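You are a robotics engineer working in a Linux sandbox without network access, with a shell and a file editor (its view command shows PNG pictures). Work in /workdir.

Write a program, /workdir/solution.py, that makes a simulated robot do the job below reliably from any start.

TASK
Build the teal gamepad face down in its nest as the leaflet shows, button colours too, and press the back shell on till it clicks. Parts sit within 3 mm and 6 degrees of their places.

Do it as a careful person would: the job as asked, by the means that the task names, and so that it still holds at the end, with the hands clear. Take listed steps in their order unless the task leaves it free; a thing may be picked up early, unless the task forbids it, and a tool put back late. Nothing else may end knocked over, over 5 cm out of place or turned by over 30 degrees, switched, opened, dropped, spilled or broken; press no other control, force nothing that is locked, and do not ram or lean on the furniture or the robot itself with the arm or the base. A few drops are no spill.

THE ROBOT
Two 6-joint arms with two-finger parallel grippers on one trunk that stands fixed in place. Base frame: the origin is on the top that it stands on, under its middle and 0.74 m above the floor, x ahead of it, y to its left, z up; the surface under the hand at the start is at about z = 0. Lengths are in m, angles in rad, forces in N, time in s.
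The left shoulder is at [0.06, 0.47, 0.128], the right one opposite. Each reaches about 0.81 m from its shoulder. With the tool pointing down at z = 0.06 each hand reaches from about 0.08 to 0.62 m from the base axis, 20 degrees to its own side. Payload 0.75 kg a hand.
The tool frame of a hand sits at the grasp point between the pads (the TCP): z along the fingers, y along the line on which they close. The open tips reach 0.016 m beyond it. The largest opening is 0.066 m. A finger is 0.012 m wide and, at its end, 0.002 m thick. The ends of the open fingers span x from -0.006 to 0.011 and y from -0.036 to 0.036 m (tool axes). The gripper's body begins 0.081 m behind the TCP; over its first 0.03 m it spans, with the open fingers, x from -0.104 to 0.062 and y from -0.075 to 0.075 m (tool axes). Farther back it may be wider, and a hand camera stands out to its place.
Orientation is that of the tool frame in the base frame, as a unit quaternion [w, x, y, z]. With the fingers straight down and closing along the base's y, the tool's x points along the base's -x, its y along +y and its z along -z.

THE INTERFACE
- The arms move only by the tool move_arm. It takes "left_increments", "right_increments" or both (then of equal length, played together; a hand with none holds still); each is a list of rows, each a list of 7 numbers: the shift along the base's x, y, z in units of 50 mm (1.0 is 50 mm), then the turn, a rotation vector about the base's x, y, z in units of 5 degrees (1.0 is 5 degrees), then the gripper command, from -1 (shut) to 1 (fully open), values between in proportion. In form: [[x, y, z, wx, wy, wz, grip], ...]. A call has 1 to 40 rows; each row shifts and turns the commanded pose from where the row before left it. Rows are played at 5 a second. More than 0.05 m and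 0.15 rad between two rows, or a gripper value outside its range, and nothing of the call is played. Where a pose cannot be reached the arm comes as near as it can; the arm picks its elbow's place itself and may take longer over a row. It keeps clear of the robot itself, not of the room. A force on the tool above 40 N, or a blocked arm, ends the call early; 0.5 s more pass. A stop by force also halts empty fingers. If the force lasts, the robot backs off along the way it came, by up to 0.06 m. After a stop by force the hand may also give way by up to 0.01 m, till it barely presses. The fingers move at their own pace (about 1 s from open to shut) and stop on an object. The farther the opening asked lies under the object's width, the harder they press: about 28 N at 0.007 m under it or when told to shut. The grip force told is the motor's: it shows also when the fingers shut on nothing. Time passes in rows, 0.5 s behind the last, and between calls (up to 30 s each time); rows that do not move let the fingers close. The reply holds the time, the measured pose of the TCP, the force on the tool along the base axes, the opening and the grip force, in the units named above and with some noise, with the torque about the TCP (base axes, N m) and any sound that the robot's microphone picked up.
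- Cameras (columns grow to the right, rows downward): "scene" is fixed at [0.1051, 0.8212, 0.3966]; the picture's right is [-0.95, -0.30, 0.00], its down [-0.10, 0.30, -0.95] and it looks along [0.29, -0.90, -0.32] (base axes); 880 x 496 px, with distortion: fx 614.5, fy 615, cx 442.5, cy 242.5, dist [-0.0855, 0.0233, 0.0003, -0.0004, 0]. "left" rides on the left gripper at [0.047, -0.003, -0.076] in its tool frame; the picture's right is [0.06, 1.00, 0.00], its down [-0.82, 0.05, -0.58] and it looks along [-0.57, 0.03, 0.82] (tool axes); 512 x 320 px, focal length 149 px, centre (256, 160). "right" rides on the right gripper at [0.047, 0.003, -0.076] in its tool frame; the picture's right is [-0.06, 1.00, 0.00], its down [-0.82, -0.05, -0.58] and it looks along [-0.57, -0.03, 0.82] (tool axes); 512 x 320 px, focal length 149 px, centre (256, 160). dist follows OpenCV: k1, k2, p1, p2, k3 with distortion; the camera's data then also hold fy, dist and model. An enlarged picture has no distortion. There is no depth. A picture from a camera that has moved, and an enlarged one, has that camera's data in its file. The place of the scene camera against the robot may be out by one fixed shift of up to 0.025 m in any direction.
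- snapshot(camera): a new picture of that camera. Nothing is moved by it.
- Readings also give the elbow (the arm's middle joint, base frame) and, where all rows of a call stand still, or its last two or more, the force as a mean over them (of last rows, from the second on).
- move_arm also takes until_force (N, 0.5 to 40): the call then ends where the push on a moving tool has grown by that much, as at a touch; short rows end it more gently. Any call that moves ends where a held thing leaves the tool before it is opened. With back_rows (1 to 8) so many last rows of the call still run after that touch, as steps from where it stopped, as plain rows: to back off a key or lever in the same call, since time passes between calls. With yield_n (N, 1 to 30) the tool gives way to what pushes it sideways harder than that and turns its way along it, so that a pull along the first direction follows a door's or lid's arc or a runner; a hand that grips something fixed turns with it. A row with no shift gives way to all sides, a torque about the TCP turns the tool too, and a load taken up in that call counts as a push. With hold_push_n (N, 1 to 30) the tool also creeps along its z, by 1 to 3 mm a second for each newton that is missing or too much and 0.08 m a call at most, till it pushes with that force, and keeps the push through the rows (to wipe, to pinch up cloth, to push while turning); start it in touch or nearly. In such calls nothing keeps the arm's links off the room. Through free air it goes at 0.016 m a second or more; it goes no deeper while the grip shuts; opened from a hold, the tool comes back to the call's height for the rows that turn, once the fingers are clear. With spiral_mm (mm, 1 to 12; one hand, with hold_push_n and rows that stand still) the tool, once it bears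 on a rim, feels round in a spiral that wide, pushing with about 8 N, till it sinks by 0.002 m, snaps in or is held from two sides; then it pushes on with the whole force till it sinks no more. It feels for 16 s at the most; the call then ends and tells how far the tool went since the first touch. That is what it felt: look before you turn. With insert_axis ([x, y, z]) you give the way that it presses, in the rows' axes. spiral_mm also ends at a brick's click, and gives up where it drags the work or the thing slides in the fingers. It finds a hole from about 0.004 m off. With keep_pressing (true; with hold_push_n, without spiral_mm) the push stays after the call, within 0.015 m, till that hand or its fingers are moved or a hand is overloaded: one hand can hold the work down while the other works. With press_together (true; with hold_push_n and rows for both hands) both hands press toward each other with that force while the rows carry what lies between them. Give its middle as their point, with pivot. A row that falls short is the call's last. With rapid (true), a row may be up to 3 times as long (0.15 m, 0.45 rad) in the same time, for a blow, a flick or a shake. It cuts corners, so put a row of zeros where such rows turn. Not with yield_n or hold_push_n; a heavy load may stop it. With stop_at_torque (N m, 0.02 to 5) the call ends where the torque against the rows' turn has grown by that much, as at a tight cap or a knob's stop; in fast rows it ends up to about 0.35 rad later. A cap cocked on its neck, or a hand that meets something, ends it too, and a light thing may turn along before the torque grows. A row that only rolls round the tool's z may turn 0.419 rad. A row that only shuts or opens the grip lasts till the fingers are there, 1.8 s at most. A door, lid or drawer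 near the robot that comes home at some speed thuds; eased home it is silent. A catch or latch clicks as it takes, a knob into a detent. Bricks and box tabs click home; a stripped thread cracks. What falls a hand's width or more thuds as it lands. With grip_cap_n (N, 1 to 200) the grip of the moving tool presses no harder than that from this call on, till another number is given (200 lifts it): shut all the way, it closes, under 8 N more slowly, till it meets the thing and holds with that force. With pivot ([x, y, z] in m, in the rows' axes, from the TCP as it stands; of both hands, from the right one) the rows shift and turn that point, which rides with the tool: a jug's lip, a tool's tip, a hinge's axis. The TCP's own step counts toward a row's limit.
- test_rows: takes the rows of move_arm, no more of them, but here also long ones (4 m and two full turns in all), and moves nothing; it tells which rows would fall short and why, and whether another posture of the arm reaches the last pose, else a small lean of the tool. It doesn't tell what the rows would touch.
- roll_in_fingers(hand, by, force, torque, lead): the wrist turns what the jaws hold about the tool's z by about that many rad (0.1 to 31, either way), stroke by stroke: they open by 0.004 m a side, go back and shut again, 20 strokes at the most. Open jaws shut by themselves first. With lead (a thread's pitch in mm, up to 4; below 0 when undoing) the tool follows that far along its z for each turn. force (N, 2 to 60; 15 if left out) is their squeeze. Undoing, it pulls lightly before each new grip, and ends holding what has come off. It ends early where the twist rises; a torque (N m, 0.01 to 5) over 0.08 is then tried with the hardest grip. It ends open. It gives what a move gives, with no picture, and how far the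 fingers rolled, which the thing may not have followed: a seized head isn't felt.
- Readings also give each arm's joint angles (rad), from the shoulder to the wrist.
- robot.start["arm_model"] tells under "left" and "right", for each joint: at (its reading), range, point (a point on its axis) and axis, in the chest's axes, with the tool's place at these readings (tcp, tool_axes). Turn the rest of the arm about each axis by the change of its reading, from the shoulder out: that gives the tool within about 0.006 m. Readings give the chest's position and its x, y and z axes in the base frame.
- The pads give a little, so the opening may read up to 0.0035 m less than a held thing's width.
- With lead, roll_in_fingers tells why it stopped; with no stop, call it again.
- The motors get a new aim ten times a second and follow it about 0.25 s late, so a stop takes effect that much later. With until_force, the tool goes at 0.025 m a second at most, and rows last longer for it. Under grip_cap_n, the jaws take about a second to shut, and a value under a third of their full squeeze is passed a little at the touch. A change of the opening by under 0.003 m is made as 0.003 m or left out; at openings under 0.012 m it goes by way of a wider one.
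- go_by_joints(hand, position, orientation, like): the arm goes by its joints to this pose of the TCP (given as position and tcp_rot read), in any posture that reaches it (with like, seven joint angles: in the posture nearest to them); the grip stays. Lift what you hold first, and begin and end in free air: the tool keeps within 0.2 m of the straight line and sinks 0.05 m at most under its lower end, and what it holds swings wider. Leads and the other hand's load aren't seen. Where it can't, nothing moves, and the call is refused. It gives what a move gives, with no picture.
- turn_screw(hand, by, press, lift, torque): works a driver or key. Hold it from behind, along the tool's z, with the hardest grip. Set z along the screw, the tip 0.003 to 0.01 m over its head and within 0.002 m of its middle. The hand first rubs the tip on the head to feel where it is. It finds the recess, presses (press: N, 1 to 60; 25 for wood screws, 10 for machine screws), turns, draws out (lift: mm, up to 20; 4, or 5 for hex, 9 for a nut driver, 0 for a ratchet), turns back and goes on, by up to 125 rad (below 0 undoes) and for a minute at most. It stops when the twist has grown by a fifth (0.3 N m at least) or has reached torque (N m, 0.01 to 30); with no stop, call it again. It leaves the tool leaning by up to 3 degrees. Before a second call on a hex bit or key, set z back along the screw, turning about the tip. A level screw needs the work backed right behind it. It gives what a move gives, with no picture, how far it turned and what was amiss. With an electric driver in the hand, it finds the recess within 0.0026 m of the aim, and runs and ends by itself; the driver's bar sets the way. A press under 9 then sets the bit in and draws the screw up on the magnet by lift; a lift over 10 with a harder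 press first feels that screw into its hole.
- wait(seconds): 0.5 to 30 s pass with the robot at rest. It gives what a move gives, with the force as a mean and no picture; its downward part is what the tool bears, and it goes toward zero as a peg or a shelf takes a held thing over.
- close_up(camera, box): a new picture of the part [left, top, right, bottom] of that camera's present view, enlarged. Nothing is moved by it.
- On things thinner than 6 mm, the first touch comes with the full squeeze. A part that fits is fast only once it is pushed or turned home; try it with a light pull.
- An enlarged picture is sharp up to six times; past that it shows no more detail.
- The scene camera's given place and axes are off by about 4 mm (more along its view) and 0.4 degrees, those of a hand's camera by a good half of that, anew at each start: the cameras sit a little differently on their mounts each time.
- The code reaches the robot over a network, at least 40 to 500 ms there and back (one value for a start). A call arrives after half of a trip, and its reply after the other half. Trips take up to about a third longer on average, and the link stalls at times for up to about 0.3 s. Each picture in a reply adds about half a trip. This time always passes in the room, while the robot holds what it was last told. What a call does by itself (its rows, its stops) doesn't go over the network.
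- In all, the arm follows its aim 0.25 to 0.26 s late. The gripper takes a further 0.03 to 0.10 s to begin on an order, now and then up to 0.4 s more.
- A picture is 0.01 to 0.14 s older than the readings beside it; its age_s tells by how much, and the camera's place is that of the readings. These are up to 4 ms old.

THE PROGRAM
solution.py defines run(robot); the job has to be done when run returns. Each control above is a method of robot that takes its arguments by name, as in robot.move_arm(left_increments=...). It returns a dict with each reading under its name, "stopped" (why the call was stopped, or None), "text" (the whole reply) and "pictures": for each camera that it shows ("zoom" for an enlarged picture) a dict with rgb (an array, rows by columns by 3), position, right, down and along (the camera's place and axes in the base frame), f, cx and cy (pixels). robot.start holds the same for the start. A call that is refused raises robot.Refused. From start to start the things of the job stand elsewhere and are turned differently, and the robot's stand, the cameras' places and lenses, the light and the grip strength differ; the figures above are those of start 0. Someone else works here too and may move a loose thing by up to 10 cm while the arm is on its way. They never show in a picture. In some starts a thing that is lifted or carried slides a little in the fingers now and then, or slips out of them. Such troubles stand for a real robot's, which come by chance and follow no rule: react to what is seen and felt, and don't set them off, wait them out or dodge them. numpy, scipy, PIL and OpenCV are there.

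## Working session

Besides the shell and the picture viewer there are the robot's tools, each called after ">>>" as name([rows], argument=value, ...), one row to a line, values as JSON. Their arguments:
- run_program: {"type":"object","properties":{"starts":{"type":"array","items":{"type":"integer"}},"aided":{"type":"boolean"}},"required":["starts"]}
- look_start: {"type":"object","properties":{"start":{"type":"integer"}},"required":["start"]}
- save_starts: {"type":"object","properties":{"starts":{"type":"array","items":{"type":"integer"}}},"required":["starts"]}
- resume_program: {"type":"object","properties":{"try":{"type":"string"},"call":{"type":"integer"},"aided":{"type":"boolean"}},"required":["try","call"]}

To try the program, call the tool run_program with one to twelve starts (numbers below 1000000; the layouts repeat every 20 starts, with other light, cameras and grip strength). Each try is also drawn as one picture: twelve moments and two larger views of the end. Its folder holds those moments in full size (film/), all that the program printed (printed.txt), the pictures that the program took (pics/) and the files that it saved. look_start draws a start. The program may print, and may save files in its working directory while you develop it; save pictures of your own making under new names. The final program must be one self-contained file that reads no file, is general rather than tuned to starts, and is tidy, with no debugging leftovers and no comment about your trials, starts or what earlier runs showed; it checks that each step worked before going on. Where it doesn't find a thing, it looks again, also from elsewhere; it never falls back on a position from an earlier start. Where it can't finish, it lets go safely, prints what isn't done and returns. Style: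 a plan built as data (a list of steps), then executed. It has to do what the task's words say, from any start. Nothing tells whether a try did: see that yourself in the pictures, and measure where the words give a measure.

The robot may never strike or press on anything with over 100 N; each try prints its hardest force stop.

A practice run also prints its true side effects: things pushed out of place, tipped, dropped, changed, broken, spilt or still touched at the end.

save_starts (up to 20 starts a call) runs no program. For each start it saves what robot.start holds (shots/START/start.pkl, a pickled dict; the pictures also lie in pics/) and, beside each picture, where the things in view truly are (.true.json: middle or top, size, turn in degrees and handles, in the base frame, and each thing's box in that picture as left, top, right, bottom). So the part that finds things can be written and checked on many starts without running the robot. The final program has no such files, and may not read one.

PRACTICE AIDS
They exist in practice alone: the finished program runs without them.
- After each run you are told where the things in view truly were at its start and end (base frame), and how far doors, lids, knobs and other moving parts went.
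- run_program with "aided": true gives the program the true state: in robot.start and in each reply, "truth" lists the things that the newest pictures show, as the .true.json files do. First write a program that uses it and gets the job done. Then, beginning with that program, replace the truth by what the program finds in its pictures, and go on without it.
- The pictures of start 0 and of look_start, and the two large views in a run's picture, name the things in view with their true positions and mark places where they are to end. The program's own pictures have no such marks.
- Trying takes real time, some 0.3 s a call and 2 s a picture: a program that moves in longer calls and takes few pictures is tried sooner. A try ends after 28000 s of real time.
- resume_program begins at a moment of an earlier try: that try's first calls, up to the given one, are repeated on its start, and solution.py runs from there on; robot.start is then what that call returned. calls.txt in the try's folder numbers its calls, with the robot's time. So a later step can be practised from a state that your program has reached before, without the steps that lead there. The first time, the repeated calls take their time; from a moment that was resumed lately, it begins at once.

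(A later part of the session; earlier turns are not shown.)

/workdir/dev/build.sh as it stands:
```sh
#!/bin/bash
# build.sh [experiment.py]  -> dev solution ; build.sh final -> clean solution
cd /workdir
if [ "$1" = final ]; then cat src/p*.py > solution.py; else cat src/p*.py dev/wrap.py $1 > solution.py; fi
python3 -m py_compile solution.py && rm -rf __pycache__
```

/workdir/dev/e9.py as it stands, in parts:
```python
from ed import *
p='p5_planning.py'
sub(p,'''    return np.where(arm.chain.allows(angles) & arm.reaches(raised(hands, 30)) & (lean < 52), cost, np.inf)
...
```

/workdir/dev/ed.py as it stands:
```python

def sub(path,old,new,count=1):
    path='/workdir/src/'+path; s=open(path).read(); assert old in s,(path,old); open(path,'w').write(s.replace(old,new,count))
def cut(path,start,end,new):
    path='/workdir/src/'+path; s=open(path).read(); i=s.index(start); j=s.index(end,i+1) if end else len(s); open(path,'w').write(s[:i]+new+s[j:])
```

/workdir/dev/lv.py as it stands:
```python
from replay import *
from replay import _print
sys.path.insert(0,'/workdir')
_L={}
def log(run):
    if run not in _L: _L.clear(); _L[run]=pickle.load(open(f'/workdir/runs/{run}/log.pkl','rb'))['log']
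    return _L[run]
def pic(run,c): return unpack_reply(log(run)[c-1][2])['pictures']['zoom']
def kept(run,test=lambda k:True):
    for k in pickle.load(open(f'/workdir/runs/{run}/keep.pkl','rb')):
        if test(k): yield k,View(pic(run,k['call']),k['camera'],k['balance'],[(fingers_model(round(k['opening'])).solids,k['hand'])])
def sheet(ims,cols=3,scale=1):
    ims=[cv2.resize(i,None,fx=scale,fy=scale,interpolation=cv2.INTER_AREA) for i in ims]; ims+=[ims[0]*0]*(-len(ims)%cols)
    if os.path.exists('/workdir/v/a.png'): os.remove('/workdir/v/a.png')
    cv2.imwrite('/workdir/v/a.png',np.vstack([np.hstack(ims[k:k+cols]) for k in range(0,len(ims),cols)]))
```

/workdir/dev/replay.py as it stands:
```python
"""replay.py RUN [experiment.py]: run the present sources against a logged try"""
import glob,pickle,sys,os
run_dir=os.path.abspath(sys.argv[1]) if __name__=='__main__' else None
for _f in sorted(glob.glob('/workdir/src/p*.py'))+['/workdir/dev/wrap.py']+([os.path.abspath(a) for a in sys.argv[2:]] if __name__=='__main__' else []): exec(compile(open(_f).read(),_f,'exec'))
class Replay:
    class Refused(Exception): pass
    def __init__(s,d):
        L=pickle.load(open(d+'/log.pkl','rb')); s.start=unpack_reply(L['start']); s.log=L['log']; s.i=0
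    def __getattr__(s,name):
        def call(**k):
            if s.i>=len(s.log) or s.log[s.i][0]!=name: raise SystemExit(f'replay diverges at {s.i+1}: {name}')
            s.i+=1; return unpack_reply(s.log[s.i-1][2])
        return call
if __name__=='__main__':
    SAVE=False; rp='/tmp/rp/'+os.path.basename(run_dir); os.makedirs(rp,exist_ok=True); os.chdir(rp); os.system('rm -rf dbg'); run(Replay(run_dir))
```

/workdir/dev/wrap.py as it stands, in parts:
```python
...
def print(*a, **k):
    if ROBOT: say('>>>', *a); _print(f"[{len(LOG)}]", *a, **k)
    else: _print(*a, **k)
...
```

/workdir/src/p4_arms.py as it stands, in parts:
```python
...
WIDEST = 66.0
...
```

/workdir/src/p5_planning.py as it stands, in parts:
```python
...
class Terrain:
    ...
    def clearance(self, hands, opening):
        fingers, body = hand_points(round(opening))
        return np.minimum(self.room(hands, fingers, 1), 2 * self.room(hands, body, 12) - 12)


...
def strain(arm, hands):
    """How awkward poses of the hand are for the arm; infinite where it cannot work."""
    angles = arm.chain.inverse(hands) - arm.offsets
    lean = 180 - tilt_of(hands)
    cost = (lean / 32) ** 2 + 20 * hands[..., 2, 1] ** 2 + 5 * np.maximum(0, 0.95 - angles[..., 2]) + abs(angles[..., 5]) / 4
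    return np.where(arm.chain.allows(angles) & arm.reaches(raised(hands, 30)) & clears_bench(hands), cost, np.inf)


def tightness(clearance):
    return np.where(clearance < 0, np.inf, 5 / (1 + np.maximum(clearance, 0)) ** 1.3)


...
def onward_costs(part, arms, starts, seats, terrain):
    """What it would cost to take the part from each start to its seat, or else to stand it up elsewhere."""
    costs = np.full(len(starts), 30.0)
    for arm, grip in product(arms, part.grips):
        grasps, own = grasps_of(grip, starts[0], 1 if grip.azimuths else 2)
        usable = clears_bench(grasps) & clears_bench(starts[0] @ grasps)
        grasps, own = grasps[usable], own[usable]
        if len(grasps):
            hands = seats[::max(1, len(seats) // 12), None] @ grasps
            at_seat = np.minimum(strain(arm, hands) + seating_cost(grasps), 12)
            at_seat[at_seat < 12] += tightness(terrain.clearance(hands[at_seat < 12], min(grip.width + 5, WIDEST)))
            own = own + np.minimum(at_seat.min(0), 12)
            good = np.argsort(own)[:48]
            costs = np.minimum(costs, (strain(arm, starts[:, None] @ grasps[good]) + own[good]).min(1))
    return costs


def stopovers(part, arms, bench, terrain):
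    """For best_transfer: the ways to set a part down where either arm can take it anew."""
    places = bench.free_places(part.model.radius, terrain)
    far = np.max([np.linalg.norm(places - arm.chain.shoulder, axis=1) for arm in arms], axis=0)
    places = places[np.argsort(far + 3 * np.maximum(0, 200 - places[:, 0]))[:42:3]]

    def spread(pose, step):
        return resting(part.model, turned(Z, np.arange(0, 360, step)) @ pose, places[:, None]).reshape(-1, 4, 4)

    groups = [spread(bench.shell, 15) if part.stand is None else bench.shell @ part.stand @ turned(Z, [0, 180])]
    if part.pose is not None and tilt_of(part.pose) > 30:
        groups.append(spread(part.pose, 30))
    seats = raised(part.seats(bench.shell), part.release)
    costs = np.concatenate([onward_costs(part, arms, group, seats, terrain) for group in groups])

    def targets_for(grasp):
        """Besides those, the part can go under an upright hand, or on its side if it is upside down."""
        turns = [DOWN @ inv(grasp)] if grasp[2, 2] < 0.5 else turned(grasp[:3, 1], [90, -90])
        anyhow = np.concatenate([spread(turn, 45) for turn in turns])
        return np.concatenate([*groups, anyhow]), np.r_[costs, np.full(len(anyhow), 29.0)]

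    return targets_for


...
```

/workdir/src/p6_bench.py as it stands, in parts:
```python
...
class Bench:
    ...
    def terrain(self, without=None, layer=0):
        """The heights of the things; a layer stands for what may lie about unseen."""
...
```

```bash
cd /workdir/dev; cat > e10.py <<'E'
from ed import *
p='p5_planning.py'
sub(p,'''            costs = np.minimum(costs, (strain(arm, starts[:, None] @ grasps[good]) + own[good]).min(1))
''','''            totals = strain(arm, starts[:, None] @ grasps[good]) + own[good]
            best = good[totals.argmin(1)]
            costs = np.minimum(costs, totals.min(1) + tightness(terrain.clearance(starts @ grasps[best], min(grip.width + 8, WIDEST))))
''')
sub(p,'''    costs = np.concatenate([onward_costs(part, arms, group, seats, terrain) for group in groups])
''','''    costs = np.concatenate([onward_costs(part, arms, group, seats, terrain) + extra for group, extra in zip(groups, (0, 12))])
''')
sub(p,'np.full(len(anyhow), 29.0)','np.full(len(anyhow), 41.0)')
E
python3 e10.py;  (python3 t10.py 0 0:90 0:180 0:270 1 1:90 1:180 1:270 7 7:90 7:180 7:270 9 9:90 9:180 9:270 > /tmp/a.txt 2>&1 & python3 t10.py 12 12:90 12:180 12:270 13 13:90 13:180 15 15:90 15:180 16 16:90 16:180 16:270 > /tmp/b.txt 2>&1; wait); cat /tmp/a.txt /tmp/b.txt; python3 - <<'E'
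import json
for i in (0,1,7,9,12,13,15,16):
    T=json.load(open(f'/workdir/shots/{i}/pics/000_scene.true.json'))['things']
    print(i,[(t['name'][:8],t['centre'],t['yaw'],t['tilt']) for t in T if t.get('tilt',0)>30 and 'leaf' not in t['name']])
print([(t['name'],t['centre'],t['size']) for t in T[13:]])
E
```

```text
0 [351.  50.] 5s main bo: r19[-4,-4] r3[-29,20 c12 q0.9]
0 [351.  50.] 4s main bo: l6[-39,10 c12 q1.4]
0 [351.  50.] 4s 
0 [351.  50.] 5s main bo: FAIL
1 [351. -50.] 7s left mo: l36[25,25] l7[-50,40] l1[0,0 c8 q1.2]
1 [351. -50.] 7s left mo: l52[30,30] l7[-50,40] l1[0,0 c8 q1.2]
1 [351. -50.] 6s left mo: l35[-35,-35] l7[-55,35] l1[0,0 c8 q1.2]
1 [351. -50.] 7s left mo: l51[30,30] l7[-55,35] l1[0,0 c8 q1.2]
7 [351. -50.] 8s blue bu: r34[-22,-22] l12[-39,40 c5 q1.4] | cross: l3[-15,-15] r2[-15,-15 c2 q1.6]
7 [351. -50.] 7s blue bu: FAIL | cross: l3[-15,-15] r2[-15,-15 c2 q1.6]
7 [351. -50.] 7s blue bu: r34[-29,-29] r12[-39,40 c5 q1.4] | cross: l3[-15,-15] r2[-15,-15 c2 q1.6]
7 [351. -50.] 7s blue bu: FAIL | cross: l3[-15,-15] r2[-15,-15 c2 q1.6]
9 [351. -50.] 6s main bo: r6[-17,35] r1[0,0 c12 q1.3]
9 [351. -50.] 6s main bo: r5[12,-40] r1[0,0 c12 q1.3]
9 [351. -50.] 6s 
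9 [351. -50.] 6s 
12 [351. -50.] 7s green b: r31[-22,-22] r8[-49,30 c2 q1.5]
12 [351. -50.] 6s green b: FAIL
12 [351. -50.] 6s green b: r32[20,20] r8[-49,30 c2 q1.5]
12 [351. -50.] 6s green b: FAIL
13 [301.  50.] 6s yellow : r34[-34,-34] r12[-49,30 c0 q1.1] | blue bu: r32[-24,-24] r12[-49,30 c0 q1.3]
13 [301.  50.] 5s yellow : r39[-22,-22] l14[-39,40 c2 q1.8] | blue bu: FAIL
13 [301.  50.] 7s yellow : l33[-22,-22] r12[-49,30 c0 q1.1] | blue bu: r32[6,6] r12[-49,30 c0 q1.3]
15 [ 301. -100.] 5s left mo: r34[5,5] l8[-50,40] l1[0,0 c8 q1.0]
15 [ 301. -100.] 5s left mo: r48[-30,-30] l7[-55,35] l1[0,0 c8 q1.0]
15 [ 301. -100.] 5s left mo: r34[-20,-20] l7[-55,35] l1[0,0 c8 q1.0]
16 [ 351. -100.] 5s green b: r32[6,6] r14[-39,40 c1 q1.8]
16 [ 351. -100.] 6s green b: r34[-21,-21] l7[-39,40] r2[-10,-10 c2 q1.4]
16 [ 351. -100.] 5s green b: r32[-24,-24] r14[-39,40 c1 q1.8]
16 [ 351. -100.] 5s green b: r33[-24,-24] r14[-39,40 c1 q1.8]
0 [('main boa', [0.474, -0.123, 0.015], -69.0, 49), ('blue jac', [0.438, -0.376, 0.006], -90.0, 90)]
1 [('upright ', [0.499, -0.003, 0.011], -94.0, 90)]
7 [('blue pad', [0.5, -0.159, 0.006], -49.0, 79), ('blue jac', [0.438, -0.476, 0.006], -90.0, 90)]
9 [('main boa', [0.496, -0.25, 0.013], -98.0, 52), ('blue jac', [0.438, -0.476, 0.006], -90.0, 90)]
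12 [('green pa', [0.491, -0.082, 0.006], -74.0, 79), ('blue jac', [0.438, -0.476, 0.006], -90.0, 90)]
13 [('yellow p', [0.449, 0.022, 0.006], 136.0, 79), ('blue pad', [0.449, -0.088, 0.006], 91.0, 79), ('blue jac', [0.388, -0.376, 0.006], -90.0, 90)]
15 [('upright ', [0.45, -0.127, 0.011], 89.0, 90)]
16 [('green pa', [0.498, -0.297, 0.006], -96.0, 79), ('blue jac', [0.438, -0.526, 0.006], -90.0, 90)]
[('grey work board', [0.35, -0.1, 0.022], [0.62, 0.26, 0.043]), ('teal gamepad leaflet', [0.618, -0.069, 0.133], [0.42, 0.193, 0.265]), ('blue jack plug', [0.438, -0.526, 0.006], [0.012, 0.012, 0.05])]
```

```bash
cd /workdir; dev/build.sh; python3 - <<'E'
import json,collections
c=collections.Counter()
for i in range(20):
    T=json.load(open(f'/workdir/shots/{i}/pics/000_scene.true.json'))['things']
    wb=[t for t in T if 'work board' in t['name']][0]['centre']
    print(i,[(t['name'],round(t['centre'][0]-wb[0],3),round(t['centre'][1]-wb[1],3)) for t in T[14:]])
E
```

```text
0 [('teal gamepad leaflet', 0.265, 0.0), ('blue jack plug', 0.088, -0.426)]
1 [('teal gamepad leaflet', 0.264, 0.079), ('yellow cloth', -0.051, 0.551)]
2 [('teal gamepad leaflet', 0.271, -0.005), ('blue jack plug', 0.088, -0.426)]
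3 [('teal gamepad leaflet', 0.267, -0.007), ('blue jack plug', 0.088, -0.426)]
4 [('teal gamepad leaflet', 0.271, -0.005), ('yellow cloth', -0.051, 0.552)]
5 [('teal gamepad leaflet', 0.272, 0.018), ('blue jack plug', 0.088, -0.426)]
6 [('teal gamepad leaflet', 0.265, 0.0), ('blue jack plug', 0.088, -0.426)]
7 [('teal gamepad leaflet', 0.265, 0.0), ('blue jack plug', 0.088, -0.426)]
8 [('teal gamepad leaflet', 0.265, 0.0)]
9 [('teal gamepad leaflet', 0.269, 0.1), ('blue jack plug', 0.088, -0.426)]
10 [('teal gamepad leaflet', 0.25, 0.043), ('blue jack plug', 0.088, -0.426)]
11 [('teal gamepad leaflet', 0.265, 0.0), ('blue jack plug', 0.088, -0.426)]
12 [('teal gamepad leaflet', 0.264, -0.03), ('blue jack plug', 0.088, -0.426)]
13 [('teal gamepad leaflet', 0.267, 0.021), ('blue jack plug', 0.088, -0.426)]
14 [('teal gamepad leaflet', 0.267, 0.012), ('yellow cloth', -0.051, 0.552)]
15 [('teal gamepad leaflet', 0.265, 0.0), ('yellow cloth', -0.051, 0.551)]
16 [('teal gamepad leaflet', 0.268, 0.031), ('blue jack plug', 0.088, -0.426)]
17 [('teal gamepad leaflet', 0.265, 0.0), ('yellow cloth', -0.051, 0.551)]
18 [('teal gamepad leaflet', 0.271, -0.051), ('blue jack plug', 0.088, -0.426)]
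19 [('teal gamepad leaflet', 0.263, -0.019), ('yellow cloth', -0.051, 0.551)]
```

>>> run_program(starts=[20,23,33])

```text
start 20: the program ran to its end; ended at 1064 s after 585 calls; force stops 0; side effects: none; picture: runs/018_start20/film.png
truly, at the start (base frame, m): red pad button middle [0.391, -0.117, 0.013], turned 118.0 degrees; yellow pad button middle [0.496, 0.031, 0.007], turned 95.0 degrees; blue pad button middle [0.426, 0.038, 0.013], turned 29.0 degrees; green pad button middle [0.447, -0.016, 0.013], turned 86.0 degrees; direction cross middle [0.234, 0.289, 0.014], turned 38.0 degrees; contact pad middle [0.305, 0.24, 0.016], turned -90.0 degrees; contact pad middle [0.305, 0.3, 0.016], turned -90.0 degrees; main board middle [0.474, -0.123, 0.015], turned -69.0 degrees; flat battery middle [0.345, -0.165, 0.011], turned -90.0 degrees; upright rumble motor middle [0.413, -0.017, 0.017], turned -80.0 degrees; upright rumble motor middle [0.241, -0.096, 0.017], turned 29.0 degrees; teal back shell middle [0.416, 0.245, 0.015], turned -90.0 degrees; front shell middle [0.328, 0.05, 0.032], turned -90.0 degrees; grey work board middle [0.35, 0.05, 0.022], turned -90.0 degrees; teal gamepad leaflet middle [0.615, 0.05, 0.133], turned -90.0 degrees; blue jack plug middle [0.438, -0.376, 0.006], turned -90.0 degrees
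truly, at the end (base frame, m): red pad button middle [0.365, 0.098, 0.025], turned 36.0 degrees; yellow pad button middle [0.351, 0.111, 0.025], turned -167.0 degrees; blue pad button middle [0.339, 0.098, 0.025], turned 74.0 degrees; green pad button middle [0.352, 0.085, 0.025], turned 20.0 degrees; direction cross middle [0.352, 0.001, 0.026], turned 0.0 degrees; contact pad middle [0.351, 0.001, 0.033], turned 138.0 degrees; contact pad middle [0.352, 0.098, 0.033], turned -118.0 degrees; main board middle [0.145, -0.287, 0.009], turned 167.0 degrees; flat battery middle [0.345, -0.165, 0.011], turned -90.0 degrees; upright rumble motor middle [0.301, 0.114, 0.038], turned -89.0 degrees; upright rumble motor middle [0.301, -0.016, 0.038], turned -92.0 degrees; teal back shell middle [0.416, 0.245, 0.015], turned -90.0 degrees; blue patch lead middle [0.303, -0.478, 0.002]; yellow patch lead middle [0.328, -0.478, 0.002]; white patch lead middle [0.354, -0.478, 0.002]; red patch lead middle [0.381, -0.478, 0.002]
[39] The leaflet shows: {'far': 'red', 'left': 'yellow', 'near': 'blue', 'right': 'green'}
[549] Trouble: the right arm was stopped in row 3 (right hand): the arm was blocked (upper arm on something outside).
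[554] Trouble: the right arm was stopped in row 10 (right hand): the arm was blocked (upper arm on something outside).
[559] Trouble: the right arm was stopped in row 10 (right hand): the arm was blocked (upper arm on something outside).
[564] Trouble: the right arm was stopped in row 10 (right hand): the arm was blocked (upper arm on something outside).
[569] Trouble: the right arm was stopped in row 10 (right hand): the arm was blocked (upper arm on something outside).
[574] Trouble: the right arm was stopped in row 10 (right hand): the arm was blocked (upper arm on something outside).
[579] Trouble: the right arm was stopped in row 10 (right hand): the arm was blocked (upper arm on something outside).
[584] Trouble: the right arm was stopped in row 10 (right hand): the arm was blocked (upper arm on something outside).
[584] Not done: install main board; install battery; install back shell; press home back shell
[585] sim 1064 real 1283 cpu 202

start 23: the program ran to its end; ended at 1023 s after 575 calls; force stops 0; side effects: none; picture: runs/018_start23/film.png
truly, at the start (base frame, m): red pad button middle [0.371, -0.19, 0.013], turned -31.0 degrees; yellow pad button middle [0.396, -0.13, 0.013], turned 25.0 degrees; blue pad button middle [0.459, 0.043, 0.013], turned 94.0 degrees; direction cross middle [0.237, 0.15, 0.014], turned 66.0 degrees; contact pad middle [0.305, 0.14, 0.016], turned -90.0 degrees; contact pad middle [0.305, 0.2, 0.016], turned -90.0 degrees; main board middle [0.43, -0.235, 0.022], turned -90.0 degrees; flat battery middle [0.362, -0.254, 0.011], turned 74.0 degrees; upright rumble motor middle [0.445, -0.142, 0.017], turned -80.0 degrees; upright rumble motor middle [0.254, -0.279, 0.017], turned -17.0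 degrees; teal back shell middle [0.416, 0.145, 0.015], turned -90.0 degrees; front shell middle [0.328, -0.05, 0.032], turned -90.0 degrees; grey work board middle [0.35, -0.05, 0.022], turned -90.0 degrees; teal gamepad leaflet middle [0.617, -0.057, 0.133], turned -90.0 degrees; blue jack plug middle [0.438, -0.476, 0.006], turned -90.0 degrees; yellow jack plug middle [0.466, -0.494, 0.006], turned -90.0 degrees
truly, at the end (base frame, m): red pad button middle [0.365, 0.0, 0.025], turned -78.0 degrees; yellow pad button middle [0.352, 0.013, 0.025], turned 145.0 degrees; blue pad button middle [0.339, -0.001, 0.025], turned 146.0 degrees; direction cross middle [0.352, -0.097, 0.026], turned 0.0 degrees; contact pad middle [0.353, -0.097, 0.033], turned -149.0 degrees; contact pad middle [0.352, -0.001, 0.033], turned 144.0 degrees; main board middle [0.346, -0.049, 0.026], turned -89.0 degrees; flat battery middle [0.342, -0.049, 0.042], turned -89.0 degrees; upright rumble motor middle [0.301, 0.017, 0.038], turned -91.0 degrees; teal back shell middle [0.33, -0.048, 0.045], turned -90.0 degrees; yellow cloth middle [0.299, 0.501, 0.023], its own corners [[0.298, 0.508, 0.001], [0.269, 0.407, 0.001], [0.282, 0.477, 0.06], [0.32, 0.619, 0.001]], 22% lying open; blue jack plug middle [0.438, -0.476, 0.006], turned -90.0 degrees; blue patch lead middle [0.303, -0.578, 0.002]; yellow patch lead middle [0.328, -0.578, 0.002]; white patch lead middle [0.354, -0.578, 0.002]; red patch lead middle [0.381, -0.578, 0.002]
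[38] The leaflet shows: {'far': 'red', 'left': 'yellow', 'near': 'blue', 'right': 'green'}
[173] Trouble: the green button has shifted in the fingers.
[513] Trouble: the back shell does not sit right.
[562] Trouble: the back shell does not sit right.
[574] Trouble: the back shell is not to be found.
[574] Trouble: the back shell is not to be found.
[574] Trouble: the back shell is not to be found.
[574] Trouble: the back shell is not to be found.
[574] Trouble: the back shell is not to be found.
[574] Trouble: the back shell is not to be found.
[574] Not done: install back shell; press home back shell
[575] sim 1023 real 1330 cpu 190

start 33: the program ran to its end; ended at 1526 s after 873 calls; force stops 0; side effects: none; picture: runs/018_start33/film.png
truly, at the start (base frame, m): red pad button middle [0.425, -0.034, 0.013], turned 12.0 degrees; yellow pad button middle [0.449, 0.022, 0.006], turned 136.0 degrees; blue pad button middle [0.449, -0.088, 0.006], turned 91.0 degrees; green pad button middle [0.379, -0.048, 0.013], turned 118.0 degrees; direction cross middle [0.185, 0.189, 0.014], turned -19.0 degrees; contact pad middle [0.255, 0.24, 0.016], turned -90.0 degrees; contact pad middle [0.255, 0.3, 0.016], turned -90.0 degrees; main board middle [0.38, -0.135, 0.022], turned -90.0 degrees; flat battery middle [0.295, -0.165, 0.011], turned -90.0 degrees; upright rumble motor middle [0.295, -0.085, 0.017], turned -90.0 degrees; upright rumble motor middle [0.12, 0.029, 0.011], turned -102.0 degrees; teal back shell middle [0.366, 0.245, 0.015], turned -90.0 degrees; front shell middle [0.278, 0.05, 0.032], turned -90.0 degrees; grey work board middle [0.3, 0.05, 0.022], turned -90.0 degrees; teal gamepad leaflet middle [0.567, 0.071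, 0.133], turned -89.0 degrees; blue jack plug middle [0.388, -0.376, 0.006], turned -90.0 degrees
truly, at the end (base frame, m): green pad button middle [0.305, 0.079, 0.025], turned 79.0 degrees; direction cross middle [0.305, -0.004, 0.026], turned -90.0 degrees; contact pad middle [0.305, -0.003, 0.033], turned -43.0 degrees; contact pad middle [0.305, 0.092, 0.033], turned 135.0 degrees; main board middle [0.299, 0.045, 0.026], turned -91.0 degrees; flat battery middle [0.294, 0.045, 0.042], turned -91.0 degrees; upright rumble motor middle [0.254, -0.021, 0.038], turned -91.0 degrees; teal back shell middle [0.283, 0.044, 0.044], turned -90.0 degrees; blue patch lead middle [0.254, -0.478, 0.002]; yellow patch lead middle [0.279, -0.478, 0.002]; white patch lead middle [0.304, -0.478, 0.002]; blue jack plug middle [0.388, -0.376, 0.006], turned -90.0 degrees; red patch lead middle [0.331, -0.478, 0.002]; green patch lead middle [0.358, -0.478, 0.002]; yellow jack plug middle [0.416, -0.394, 0.006], turned -90.0 degrees; white jack plug middle [0.444, -0.412, 0.006], turned -90.0 degrees
[39] The leaflet shows: {'far': 'red', 'left': 'yellow', 'near': 'blue', 'right': 'green'}
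[358] Trouble: no free way for the left hand.
[362] Trouble: no free way for the left hand.
[366] Trouble: no free way for the left hand.
[370] Trouble: no free way for the left hand.
[374] Trouble: no free way for the left hand.
[378] Trouble: no free way for the left hand.
[382] Trouble: no free way for the left hand.
[587] Trouble: the back shell does not sit right.
[635] Trouble: the back shell does not sit right.
[681] Trouble: the back shell does not sit right.
[726] Trouble: the back shell does not sit right.
[771] Trouble: the back shell does not sit right.
[817] Trouble: the back shell does not sit right.
[872] The back shell has clicked home.
[873] sim 1526 real 2049 cpu 191
```

```bash
cd /workdir; sed -n '/===== main board/,$p' runs/018_start20/dev.txt | cut -c1-220 | head -60
```

```text
[428 728s] ===== main board
[434 742s] not confirmed [ 477. -119.   11.]
[472 820s] not confirmed [ 486. -115.   13.]
[526 928s] located [ 492.3 -112.5   20.3] tilt 55.2 yaw 18.2 s0.61
[526 928s] plan right RELAY [ 148. -293.   20.] c20.8 w54.6 o66.0 pick az -162 lean 5 put az 78 lean 5 q3 2.51
[528 936s]   pick q0.68 n236 [ 1.8  0.3 -1.3 -0.3 -2.2 -0. ] 
[533 944s]   down pick left -1.3 [-0.7 -1.2 -1.3 -0.1  0.2 -0.1] 12.0/1.2/-1 9.7/1.2/3 4.5/0.5/3 2.8/2.3/-0 -1.3/1.4/-0
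[535 947s]   grip 53.5
[539 957s]   measure_load q0.59 n184 [-3.1 -0.   0.6 -0.2  4.7 -0.2] 
[539 957s]   measure_load q0.57 n184 [-3.2 -0.1  0.8 -0.2  5.3 -0.2] 
[546 966s]   down set_down left 0.5 [ 1.   2.2  0.1  0.4  0.1 -0.4] 21.2/1.8/-1 9.9/1.7/3 5.8/0.4/4 3.6/0.3/4 1.0/1.9/8 0.5/2.2/9
[549 971s] STOPPED stopped in row 3 (right hand): the arm was blocked (upper arm on something outside); the commanded pose is now the measured one
[549 971s] >>> Trouble: the right arm was stopped in row 3 (right hand): the arm was blocked (upper arm on something outside).
[552 978s]   see_shell q1.00 n257 [ 0.7 -0.1  0.   0.2 -0.3  0. ] 
[552 978s] ===== main board
[554 985s] STOPPED stopped in row 10 (right hand): the arm was blocked (upper arm on something outside); the commanded pose is now the measured one
[554 985s] >>> Trouble: the right arm was stopped in row 10 (right hand): the arm was blocked (upper arm on something outside).
[557 991s]   see_shell q1.00 n249 [-0.1  0.3 -0.1  0.2 -0.3  0. ] 
[557 991s] ===== main board
[559 998s] STOPPED stopped in row 10 (right hand): the arm was blocked (upper arm on something outside); the commanded pose is now the measured one
[559 998s] >>> Trouble: the right arm was stopped in row 10 (right hand): the arm was blocked (upper arm on something outside).
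[562 1004s]   see_shell q1.00 n250 [ 0.2  0.2 -0.2  0.2 -0.2  0. ] 
[562 1004s] ===== main board
[564 1010s] STOPPED stopped in row 10 (right hand): the arm was blocked (upper arm on something outside); the commanded pose is now the measured one
[564 1010s] >>> Trouble: the right arm was stopped in row 10 (right hand): the arm was blocked (upper arm on something outside).
[567 1017s]   see_shell q1.00 n253 [-0.2 -0.3 -0.2  0.2 -0.2 -0. ] 
[567 1017s] ===== main board
[569 1023s] STOPPED stopped in row 10 (right hand): the arm was blocked (upper arm on something outside); the commanded pose is now the measured one
[569 1023s] >>> Trouble: the right arm was stopped in row 10 (right hand): the arm was blocked (upper arm on something outside).
[572 1029s]   see_shell q1.00 n253 [-0.  -0.2 -0.2  0.1 -0.2 -0. ] 
[572 1029s] ===== main board
[574 1036s] STOPPED stopped in row 10 (right hand): the arm was blocked (upper arm on something outside); the commanded pose is now the measured one
[574 1036s] >>> Trouble: the right arm was stopped in row 10 (right hand): the arm was blocked (upper arm on something outside).
[577 1042s]   see_shell q1.00 n256 [ 0.2  0.1 -0.2  0.1 -0.2 -0. ] 
[577 1042s] ===== main board
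[579 1049s] STOPPED stopped in row 10 (right hand): the arm was blocked (upper arm on something outside); the commanded pose is now the measured one
[579 1049s] >>> Trouble: the right arm was stopped in row 10 (right hand): the arm was blocked (upper arm on something outside).
[582 1055s]   see_shell q1.00 n255 [-0.1  0.  -0.3  0.1 -0.2  0. ] 
[582 1055s] ===== main board
[584 1062s] STOPPED stopped in row 10 (right hand): the arm was blocked (upper arm on something outside); the commanded pose is now the measured one
[584 1062s] >>> Trouble: the right arm was stopped in row 10 (right hand): the arm was blocked (upper arm on something outside).
[584 1062s] >>> Not done: install main board; install battery; install back shell; press home back shell
[585 1064s] >>> sim 1064 real 1283 cpu 202
```

View /workdir/runs/018_start20/film.png

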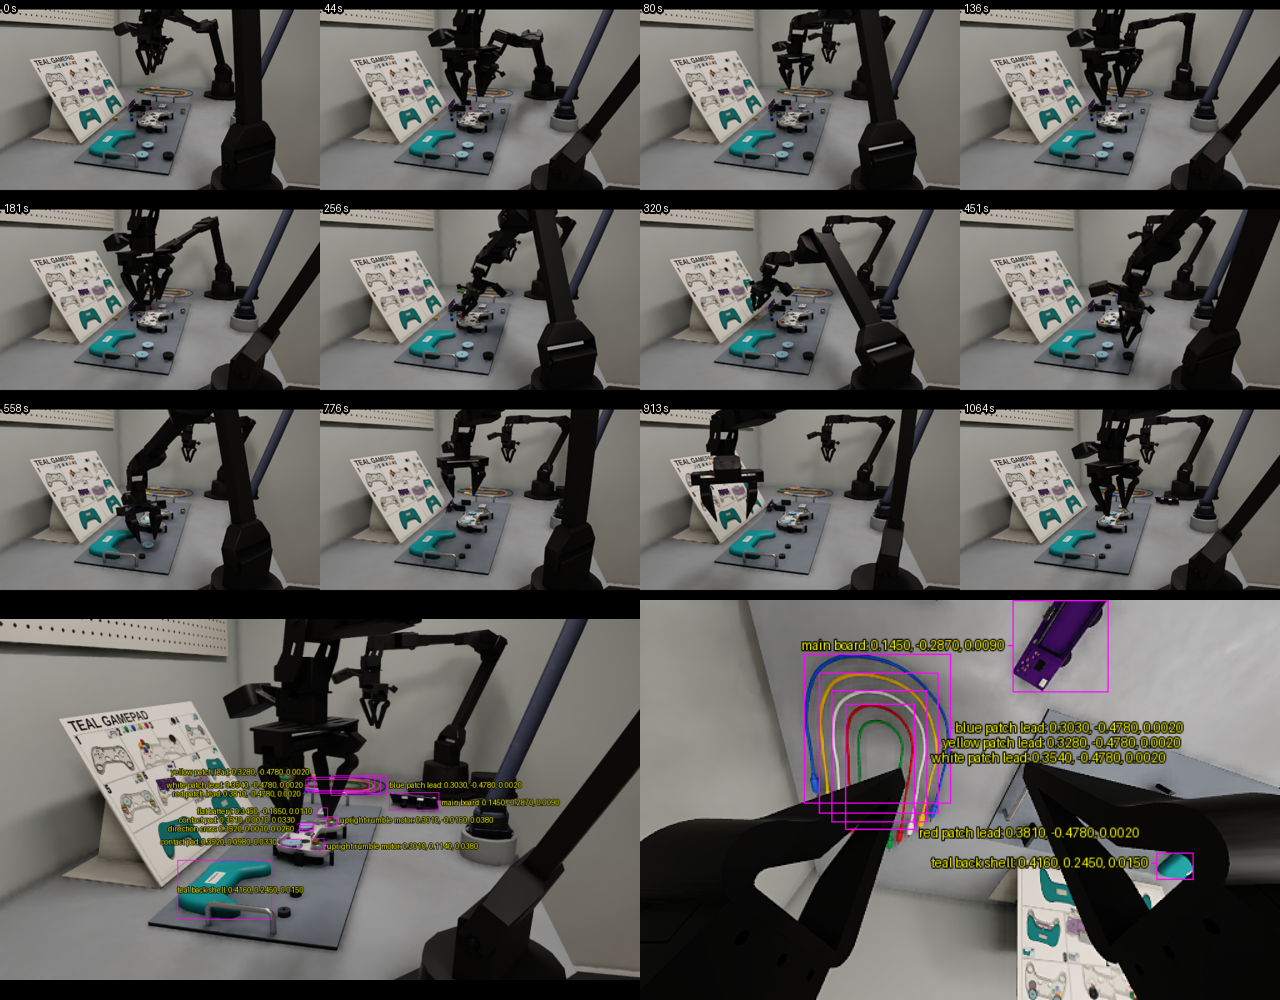

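```bash
cd /workdir; python3 - <<'E'
import pickle,numpy as np
np.set_printoptions(precision=2,suppress=True,linewidth=200)
for run in ['018_start20','018_start23','018_start33']:
    L=pickle.load(open(f'runs/{run}/log.pkl','rb'))['log']
    for side in ('left','right'):
        Q=np.array([r[side+'_joint angles'] for n,k,r in L if n=='move_arm' and not r['stopped']])
        print(run,side,Q.min(0),Q.max(0))
    for i,(n,k,r) in enumerate(L):
        if r.get('stopped') and i<560 or run.endswith('20') and 540<i<549 and n=='move_arm': print(i+1,r['right_joint angles'],r['right_position'],r['right_elbow'],r['right_wrist_force'])
E
cut -c1-200 runs/018_start33/dev.txt | sed -n '1,400p' | grep -v see_shell | sed -n '1,75p'
```

```text
018_start20 left [ 0.14 -0.75  0.    0.57 -0.55  0.65 -2.72] [1.27 0.86 0.   2.56 0.46 1.69 2.86]
018_start20 right [ 0.36 -0.53  0.    0.58 -0.48  0.64 -2.77] [1.27 0.86 0.   2.57 0.43 1.68 2.61]
542 [1.117, -0.323, 0.0, 2.56, -0.047, 0.944, -0.194] [0.1497, -0.3033, 0.0465] [0.0431, -0.505, 0.431] [-0.2, -1.3, 3.5]
543 [1.117, -0.318, 0.0, 2.564, -0.047, 0.935, -0.194] [0.1494, -0.3037, 0.0443] [0.0438, -0.503, 0.4319] [-1.8, 0.2, 3.6]
544 [1.117, -0.309, 0.0, 2.569, -0.045, 0.915, -0.195] [0.1501, -0.3019, 0.0416] [0.0451, -0.5008, 0.4321] [0.4, 0.9, 8.4]
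545 [1.115, -0.309, 0.0, 2.571, -0.044, 0.909, -0.195] [0.1503, -0.3017, 0.0411] [0.0451, -0.5008, 0.4321] [-1.3, 0.2, 8.8]
546 [1.112, -0.309, 0.0, 2.573, -0.042, 0.906, -0.197] [0.1505, -0.3016, 0.0407] [0.0451, -0.5008, 0.4321] [-1.4, 2.0, 6.5]
547 [1.112, -0.309, 0.0, 2.573, -0.042, 0.906, -0.199] [0.1505, -0.3019, 0.0406] [0.0451, -0.5008, 0.4321] [-1.5, -0.6, 2.6]
548 [1.114, -0.415, 0.0, 2.512, -0.045, 1.056, -0.199] [0.1513, -0.3022, 0.0765] [0.0311, -0.53, 0.4271] [0.1, 1.9, -5.6]
549 [1.075, -0.525, 0.0, 2.567, -0.003, 1.045, -0.234] [0.1459, -0.3126, 0.082] [0.0129, -0.5569, 0.4171] [-2.1, -2.4, -3.5]
554 [0.682, -0.654, 0.0, 2.426, 0.033, 1.269, -0.197] [0.1947, -0.352, 0.1443] [-0.045, -0.556, 0.4021] [-1.9, -1.8, -4.4]
559 [0.688, -0.653, 0.0, 2.423, 0.03, 1.269, -0.194] [0.195, -0.3518, 0.1443] [-0.044, -0.5551, 0.4031] [-2.8, -0.1, -4.0]
018_start23 left [ 0.44 -0.49  0.    0.61 -0.29  0.82 -2.48] [1.28 0.89 0.   2.1  0.38 1.81 1.28]
018_start23 right [ 0.36 -0.68  0.    0.55 -0.59  0.53 -2.51] [1.28 0.99 0.   2.38 0.32 1.8  2.55]
018_start33 left [ 0.39 -0.8   0.    0.54 -0.84  0.49 -2.94] [1.29 0.98 0.   2.41 0.49 1.75 2.85]
018_start33 right [ 0.46 -0.48  0.    0.72 -0.52  0.42 -2.59] [1.29 0.83 0.   2.35 1.89 1.74 2.5 ]
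[32 58s] shell [300.4  51.5   0. ] tilt 0.0 yaw 0.4
[39 74s] >>> The leaflet shows: {'far': 'red', 'left': 'yellow', 'near': 'blue', 'right': 'green'}
[71 185s] survey red button:0.95 yellow button:0.86 green button:0.97 blue button:0.85 cross:0.66 left pad:0.88 left motor:0.76 right pad:0.88 right motor:0.76 main board:0.79 battery:0.95 back shell:
[71 185s] ===== red button
[74 193s] located [423.9 -32.4   6.9] tilt 0.6 yaw 1.4 s0.86
[74 193s] plan left final c2.9 w14 o26.0 pick az 136 lean 15 put az -165 lean 15 q3 1.68
[78 207s]   pick q1.00 n58 [1.8 1.3 0.2 3.8 3.6 0.6] 
[81 213s]   down pick left -0.0 [-1.1  0.4 -0.   0.2  0.2 -0. ] 18.0/0.8/-1 9.2/0.3/4 -0.0/1.1/-1
[83 216s]   grip 12.5
[90 232s]   measure_load q0.87 n52 [-0.   0.  -0.2  0.  -3.8 -0.3] 
[97 241s]   down insert left 0.2 [-0.6 -0.5  0.2 -0.1 -0.  -0.1] 17.6/1.4/2 12.3/0.8/3 9.3/0.5/4 7.7/0.7/4 5.7/0.3/3 4.4/0.1/5 0.2/0.8/3
[102 248s]   check q0.92 n60 [-0.4 -0.7 -0.7 -0.7  0.4  3.3] across 0.2 along 1.0
[102 248s] ===== yellow button
[105 258s] located [441.4  22.9   4.4] tilt 78.6 yaw 17.5 s0.81
[105 258s] plan left RELAY [255. -54.  11.] c29.6 w14 o26.0 pick az 3 lean -21 put az -87 lean -21 q3 1.36
[109 271s]   pick q0.86 n84 [-0.1  0.8  1.9  0.9  1.1  0.9] 
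[113 278s]   down pick left -0.4 [-0.7  1.6 -0.4  0.4  0.3 -0.1] 15.8/0.9/2 9.1/2.1/2 2.7/1.1/1 -0.4/1.7/-2
[115 280s]   grip 12.5
[119 288s]   measure_load q0.88 n61 [-0.1  0.   0.9 -0.3 -0.3 -0.2] 
[125 296s]   down set_down left 0.6 [-0.6 -0.3  0.6 -0.3  0.   0.1] 15.0/1.3/3 10.3/1.5/4 7.3/0.2/3 3.9/0.6/3 0.8/0.6/3 0.6/0.7/7
[129 302s] located [254.5 -54.1  11.1] tilt 79.9 yaw -107.9 s0.85
[129 302s] plan right final c8.4 w14 o26.0 pick az 93 lean -50 put az -86 lean 30 q3 1.13
[133 314s]   pick q0.76 n79 [-1.9 -0.4  0.9  0.9  1.1 -0. ] 
[137 320s]   down pick left 0.5 [ 0.3 -0.2  0.5  0.1  0.  -0. ] 12.4/1.4/3 5.3/0.7/3 1.6/0.6/2 0.5/0.4/4
[139 323s]   grip 12.5
[145 338s]   measure_load q0.94 n28 [-0.3 -0.   0.1 -0.1  0.  -0.4] 
[151 346s]   down insert left -0.5 [-0.4  1.  -0.5 -0.1  0.3  0. ] 14.0/0.4/4 8.6/1.0/2 6.0/1.1/2 5.1/1.0/4 1.4/1.0/4 -0.5/1.1/4
[156 356s]   check q0.96 n48 [-0.   0.7 -0.9  0.5 -0.1 -2.3] across 0.4 along 1.1
[156 356s] ===== blue button
[158 362s] located [442.3 -86.1   5.9] tilt 79.4 yaw 0.6 s0.77
[158 362s] plan right RELAY [210. -54.  11.] c32.4 w14 o26.0 pick az -176 lean 6 put az 94 lean 6 q3 1.59
[161 368s]   pick q0.78 n106 [ 0.6  0.1  0.6 -0.8  0.4 -0. ] 
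[166 375s]   down pick left -0.8 [-0.6 -0.2 -0.8 -0.1 -0.2  0.1] 10.7/1.4/2 7.6/1.8/3 2.8/0.7/3 2.0/0.2/-0 -0.8/0.6/3
[168 378s]   grip 12.5
[172 387s]   measure_load q0.90 n79 [ 0.2  0.2 -0.1 -0.1 -0.2 -1.1] 
[179 396s]   down set_down left 2.5 [ 0.3  0.7  2.3  0.3 -0.1  0.1] 13.9/0.2/3 7.0/0.7/3 6.6/0.6/4 4.1/0.1/3 2.7/0.1/10 2.5/0.5/18
[183 402s] located [209.7 -53.4  12.7] tilt 79.4 yaw -74.7 s0.85
[183 402s] plan right final c7.7 w14 o26.0 pick az 93 lean -54 put az -137 lean 25 q3 1.15
[186 410s]   pick q0.93 n61 [ 0.7 -0.4 -1.4 -6.6 -0.8 -1.3] 
[190 419s]   down pick left -0.3 [ 0.5 -0.2 -0.3 -0.1  0.2 -0.2] 23.4/0.7/-5 6.0/2.0/2 3.4/2.0/3 -0.3/0.5/2
[192 422s]   grip 12.5
[200 445s]   measure_load q1.00 n27 [-0.4 -0.   2.1 -0.  -0.3 -0.2] 
[206 453s]   down insert left -1.7 [ 1.2  1.3 -1.7  0.5 -0.1 -0. ] 13.7/1.8/4 8.3/1.2/-1 6.4/0.6/-2 5.1/1.2/6 3.6/2.0/4 -1.7/1.8/3
[211 463s]   check q0.98 n48 [ 0.4  0.3 -0.7  0.6 -0.1  2.7] across 0.4 along 0.7
[211 463s] ===== green button
[213 466s] located [378.6 -46.5   6.3] tilt 0.1 yaw 2.1 s0.78
[213 466s] plan left final c3.3 w14 o26.0 pick az -58 lean -10 put az -90 lean -10 q3 1.71
[217 478s]   pick q0.81 n89 [ 1.6  0.5 -0.3  0.4 -0.2 -0.4] 
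[223 485s]   down pick left -0.5 [-0.1  1.4 -0.5  0.5  0.3  0.1] 8.4/0.8/3 3.2/0.3/3 5.6/0.6/-0 5.1/1.5/-0 2.6/1.0/0 -0.5/1.4/3
[225 488s]   grip 12.5
[230 495s]   measure_load q0.63 n69 [-0.1  0.2  1.4 -0.1 -0.4  0.2] 
[230 495s]   measure_load q0.63 n69 [-0.2  0.2  1.5 -0.2 -0.5  0.1] 
[238 506s]   down insert left 2.2 [ 0.2 -1.5  1.2 -0.2 -0.5  0.1] 14.5/1.0/1 9.5/0.9/3 8.2/1.7/3 6.5/1.5/4 5.0/1.7/9 3.5/2.2/12 2.2/2.3/14
[244 512s]   check q0.92 n50 [ 0.3 -1.  -1.  -1.3  0.1  6. ] across 0.3 along 1.3
[244 512s] ===== cross
[250 527s] not confirmed [182. 189.  14.]
[258 542s] located [183.  189.2   6.3] tilt 2.3 yaw 5.7 s0.71
[258 542s] plan left final c2.3 w30 o42.0 pick az -69 lean -15 put az 15 lean -15 q3 1.22
[261 551s]   pick q0.87 n129 [ 0.4  0.  -0.9  0.1 -2.4  0.2] 
[266 558s]   down pick left -0.8 [ 0.1  0.5 -0.8  0.   0.3  0. ] 14.2/0.5/5 5.4/0.4/4 2.0/0.4/4 1.2/0.2/5 -0.8/0.5/4
[268 560s]   grip 28.5
[270 563s]   measure_load q0.75 n108 [-0.2  0.1 -0.1 -0.2  0.4  0.5] 
[270 563s]   measure_load q0.76 n108 [-0.2  0.1 -0.  -0.4  0.3  0.3] 
[270 563s] plan left final c3.1 w30 o42.0 pick - put az -142 lean -15 q3 1.21
[270 563s]   turn [185.2 188.2  33.3] tilt 0.5 yaw -16.9
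[274 569s]   measure_load q0.58 n108 [-0.1  0.1  0.  -0.2  0.1  0.6] 
[274 569s]   measure_load q0.59 n108 [-0.1  0.1  0.  -0.3  0.1  0.4] 
[283 580s]   down insert left 4.1 [ 0.2 -1.6  3.8 -0.4 -0.2  0.3] 14.4/1.3/3 12.6/1.3/-0 10.6/0.5/2 9.3/0.3/3 7.7/1.4/4 6.3/1.0/11 5.0/0.9/10 4.1/1.6/11
[286 583s]   measure_load q0.56 n108 [ 0.5 -0.1 -0.1  0.2  3.  -0.6] 
[286 583s]   measure_load q0.57 n108 [ 0.6 -0.1 -0.2  0.2  3.4 -0.2] 
[294 594s]   down insert left 0.3 [-0.5 -0.2  0.3 -0.4 -0.1  0.1] 17.1/1.5/3 10.2/0.8/3 7.6/0.3/2 6.0/0.0/4 3.0/0.4/3 1.2/0.7/10 0.3/0.6/12
[299 600s]   check q0.96 n98 [-0.4 -0.4 -1.1  0.1  0.2  1.6] across 0.1 along 1.3
[299 600s] ===== left pad
[301 604s] located [251.4 300.5  15.2] tilt 1.2 yaw 0.8 s0.88
[301 604s] plan left final c2.4 w35 o47.0 pick az -44 lean 15 put az -180 lean 15 q3 1.76
```

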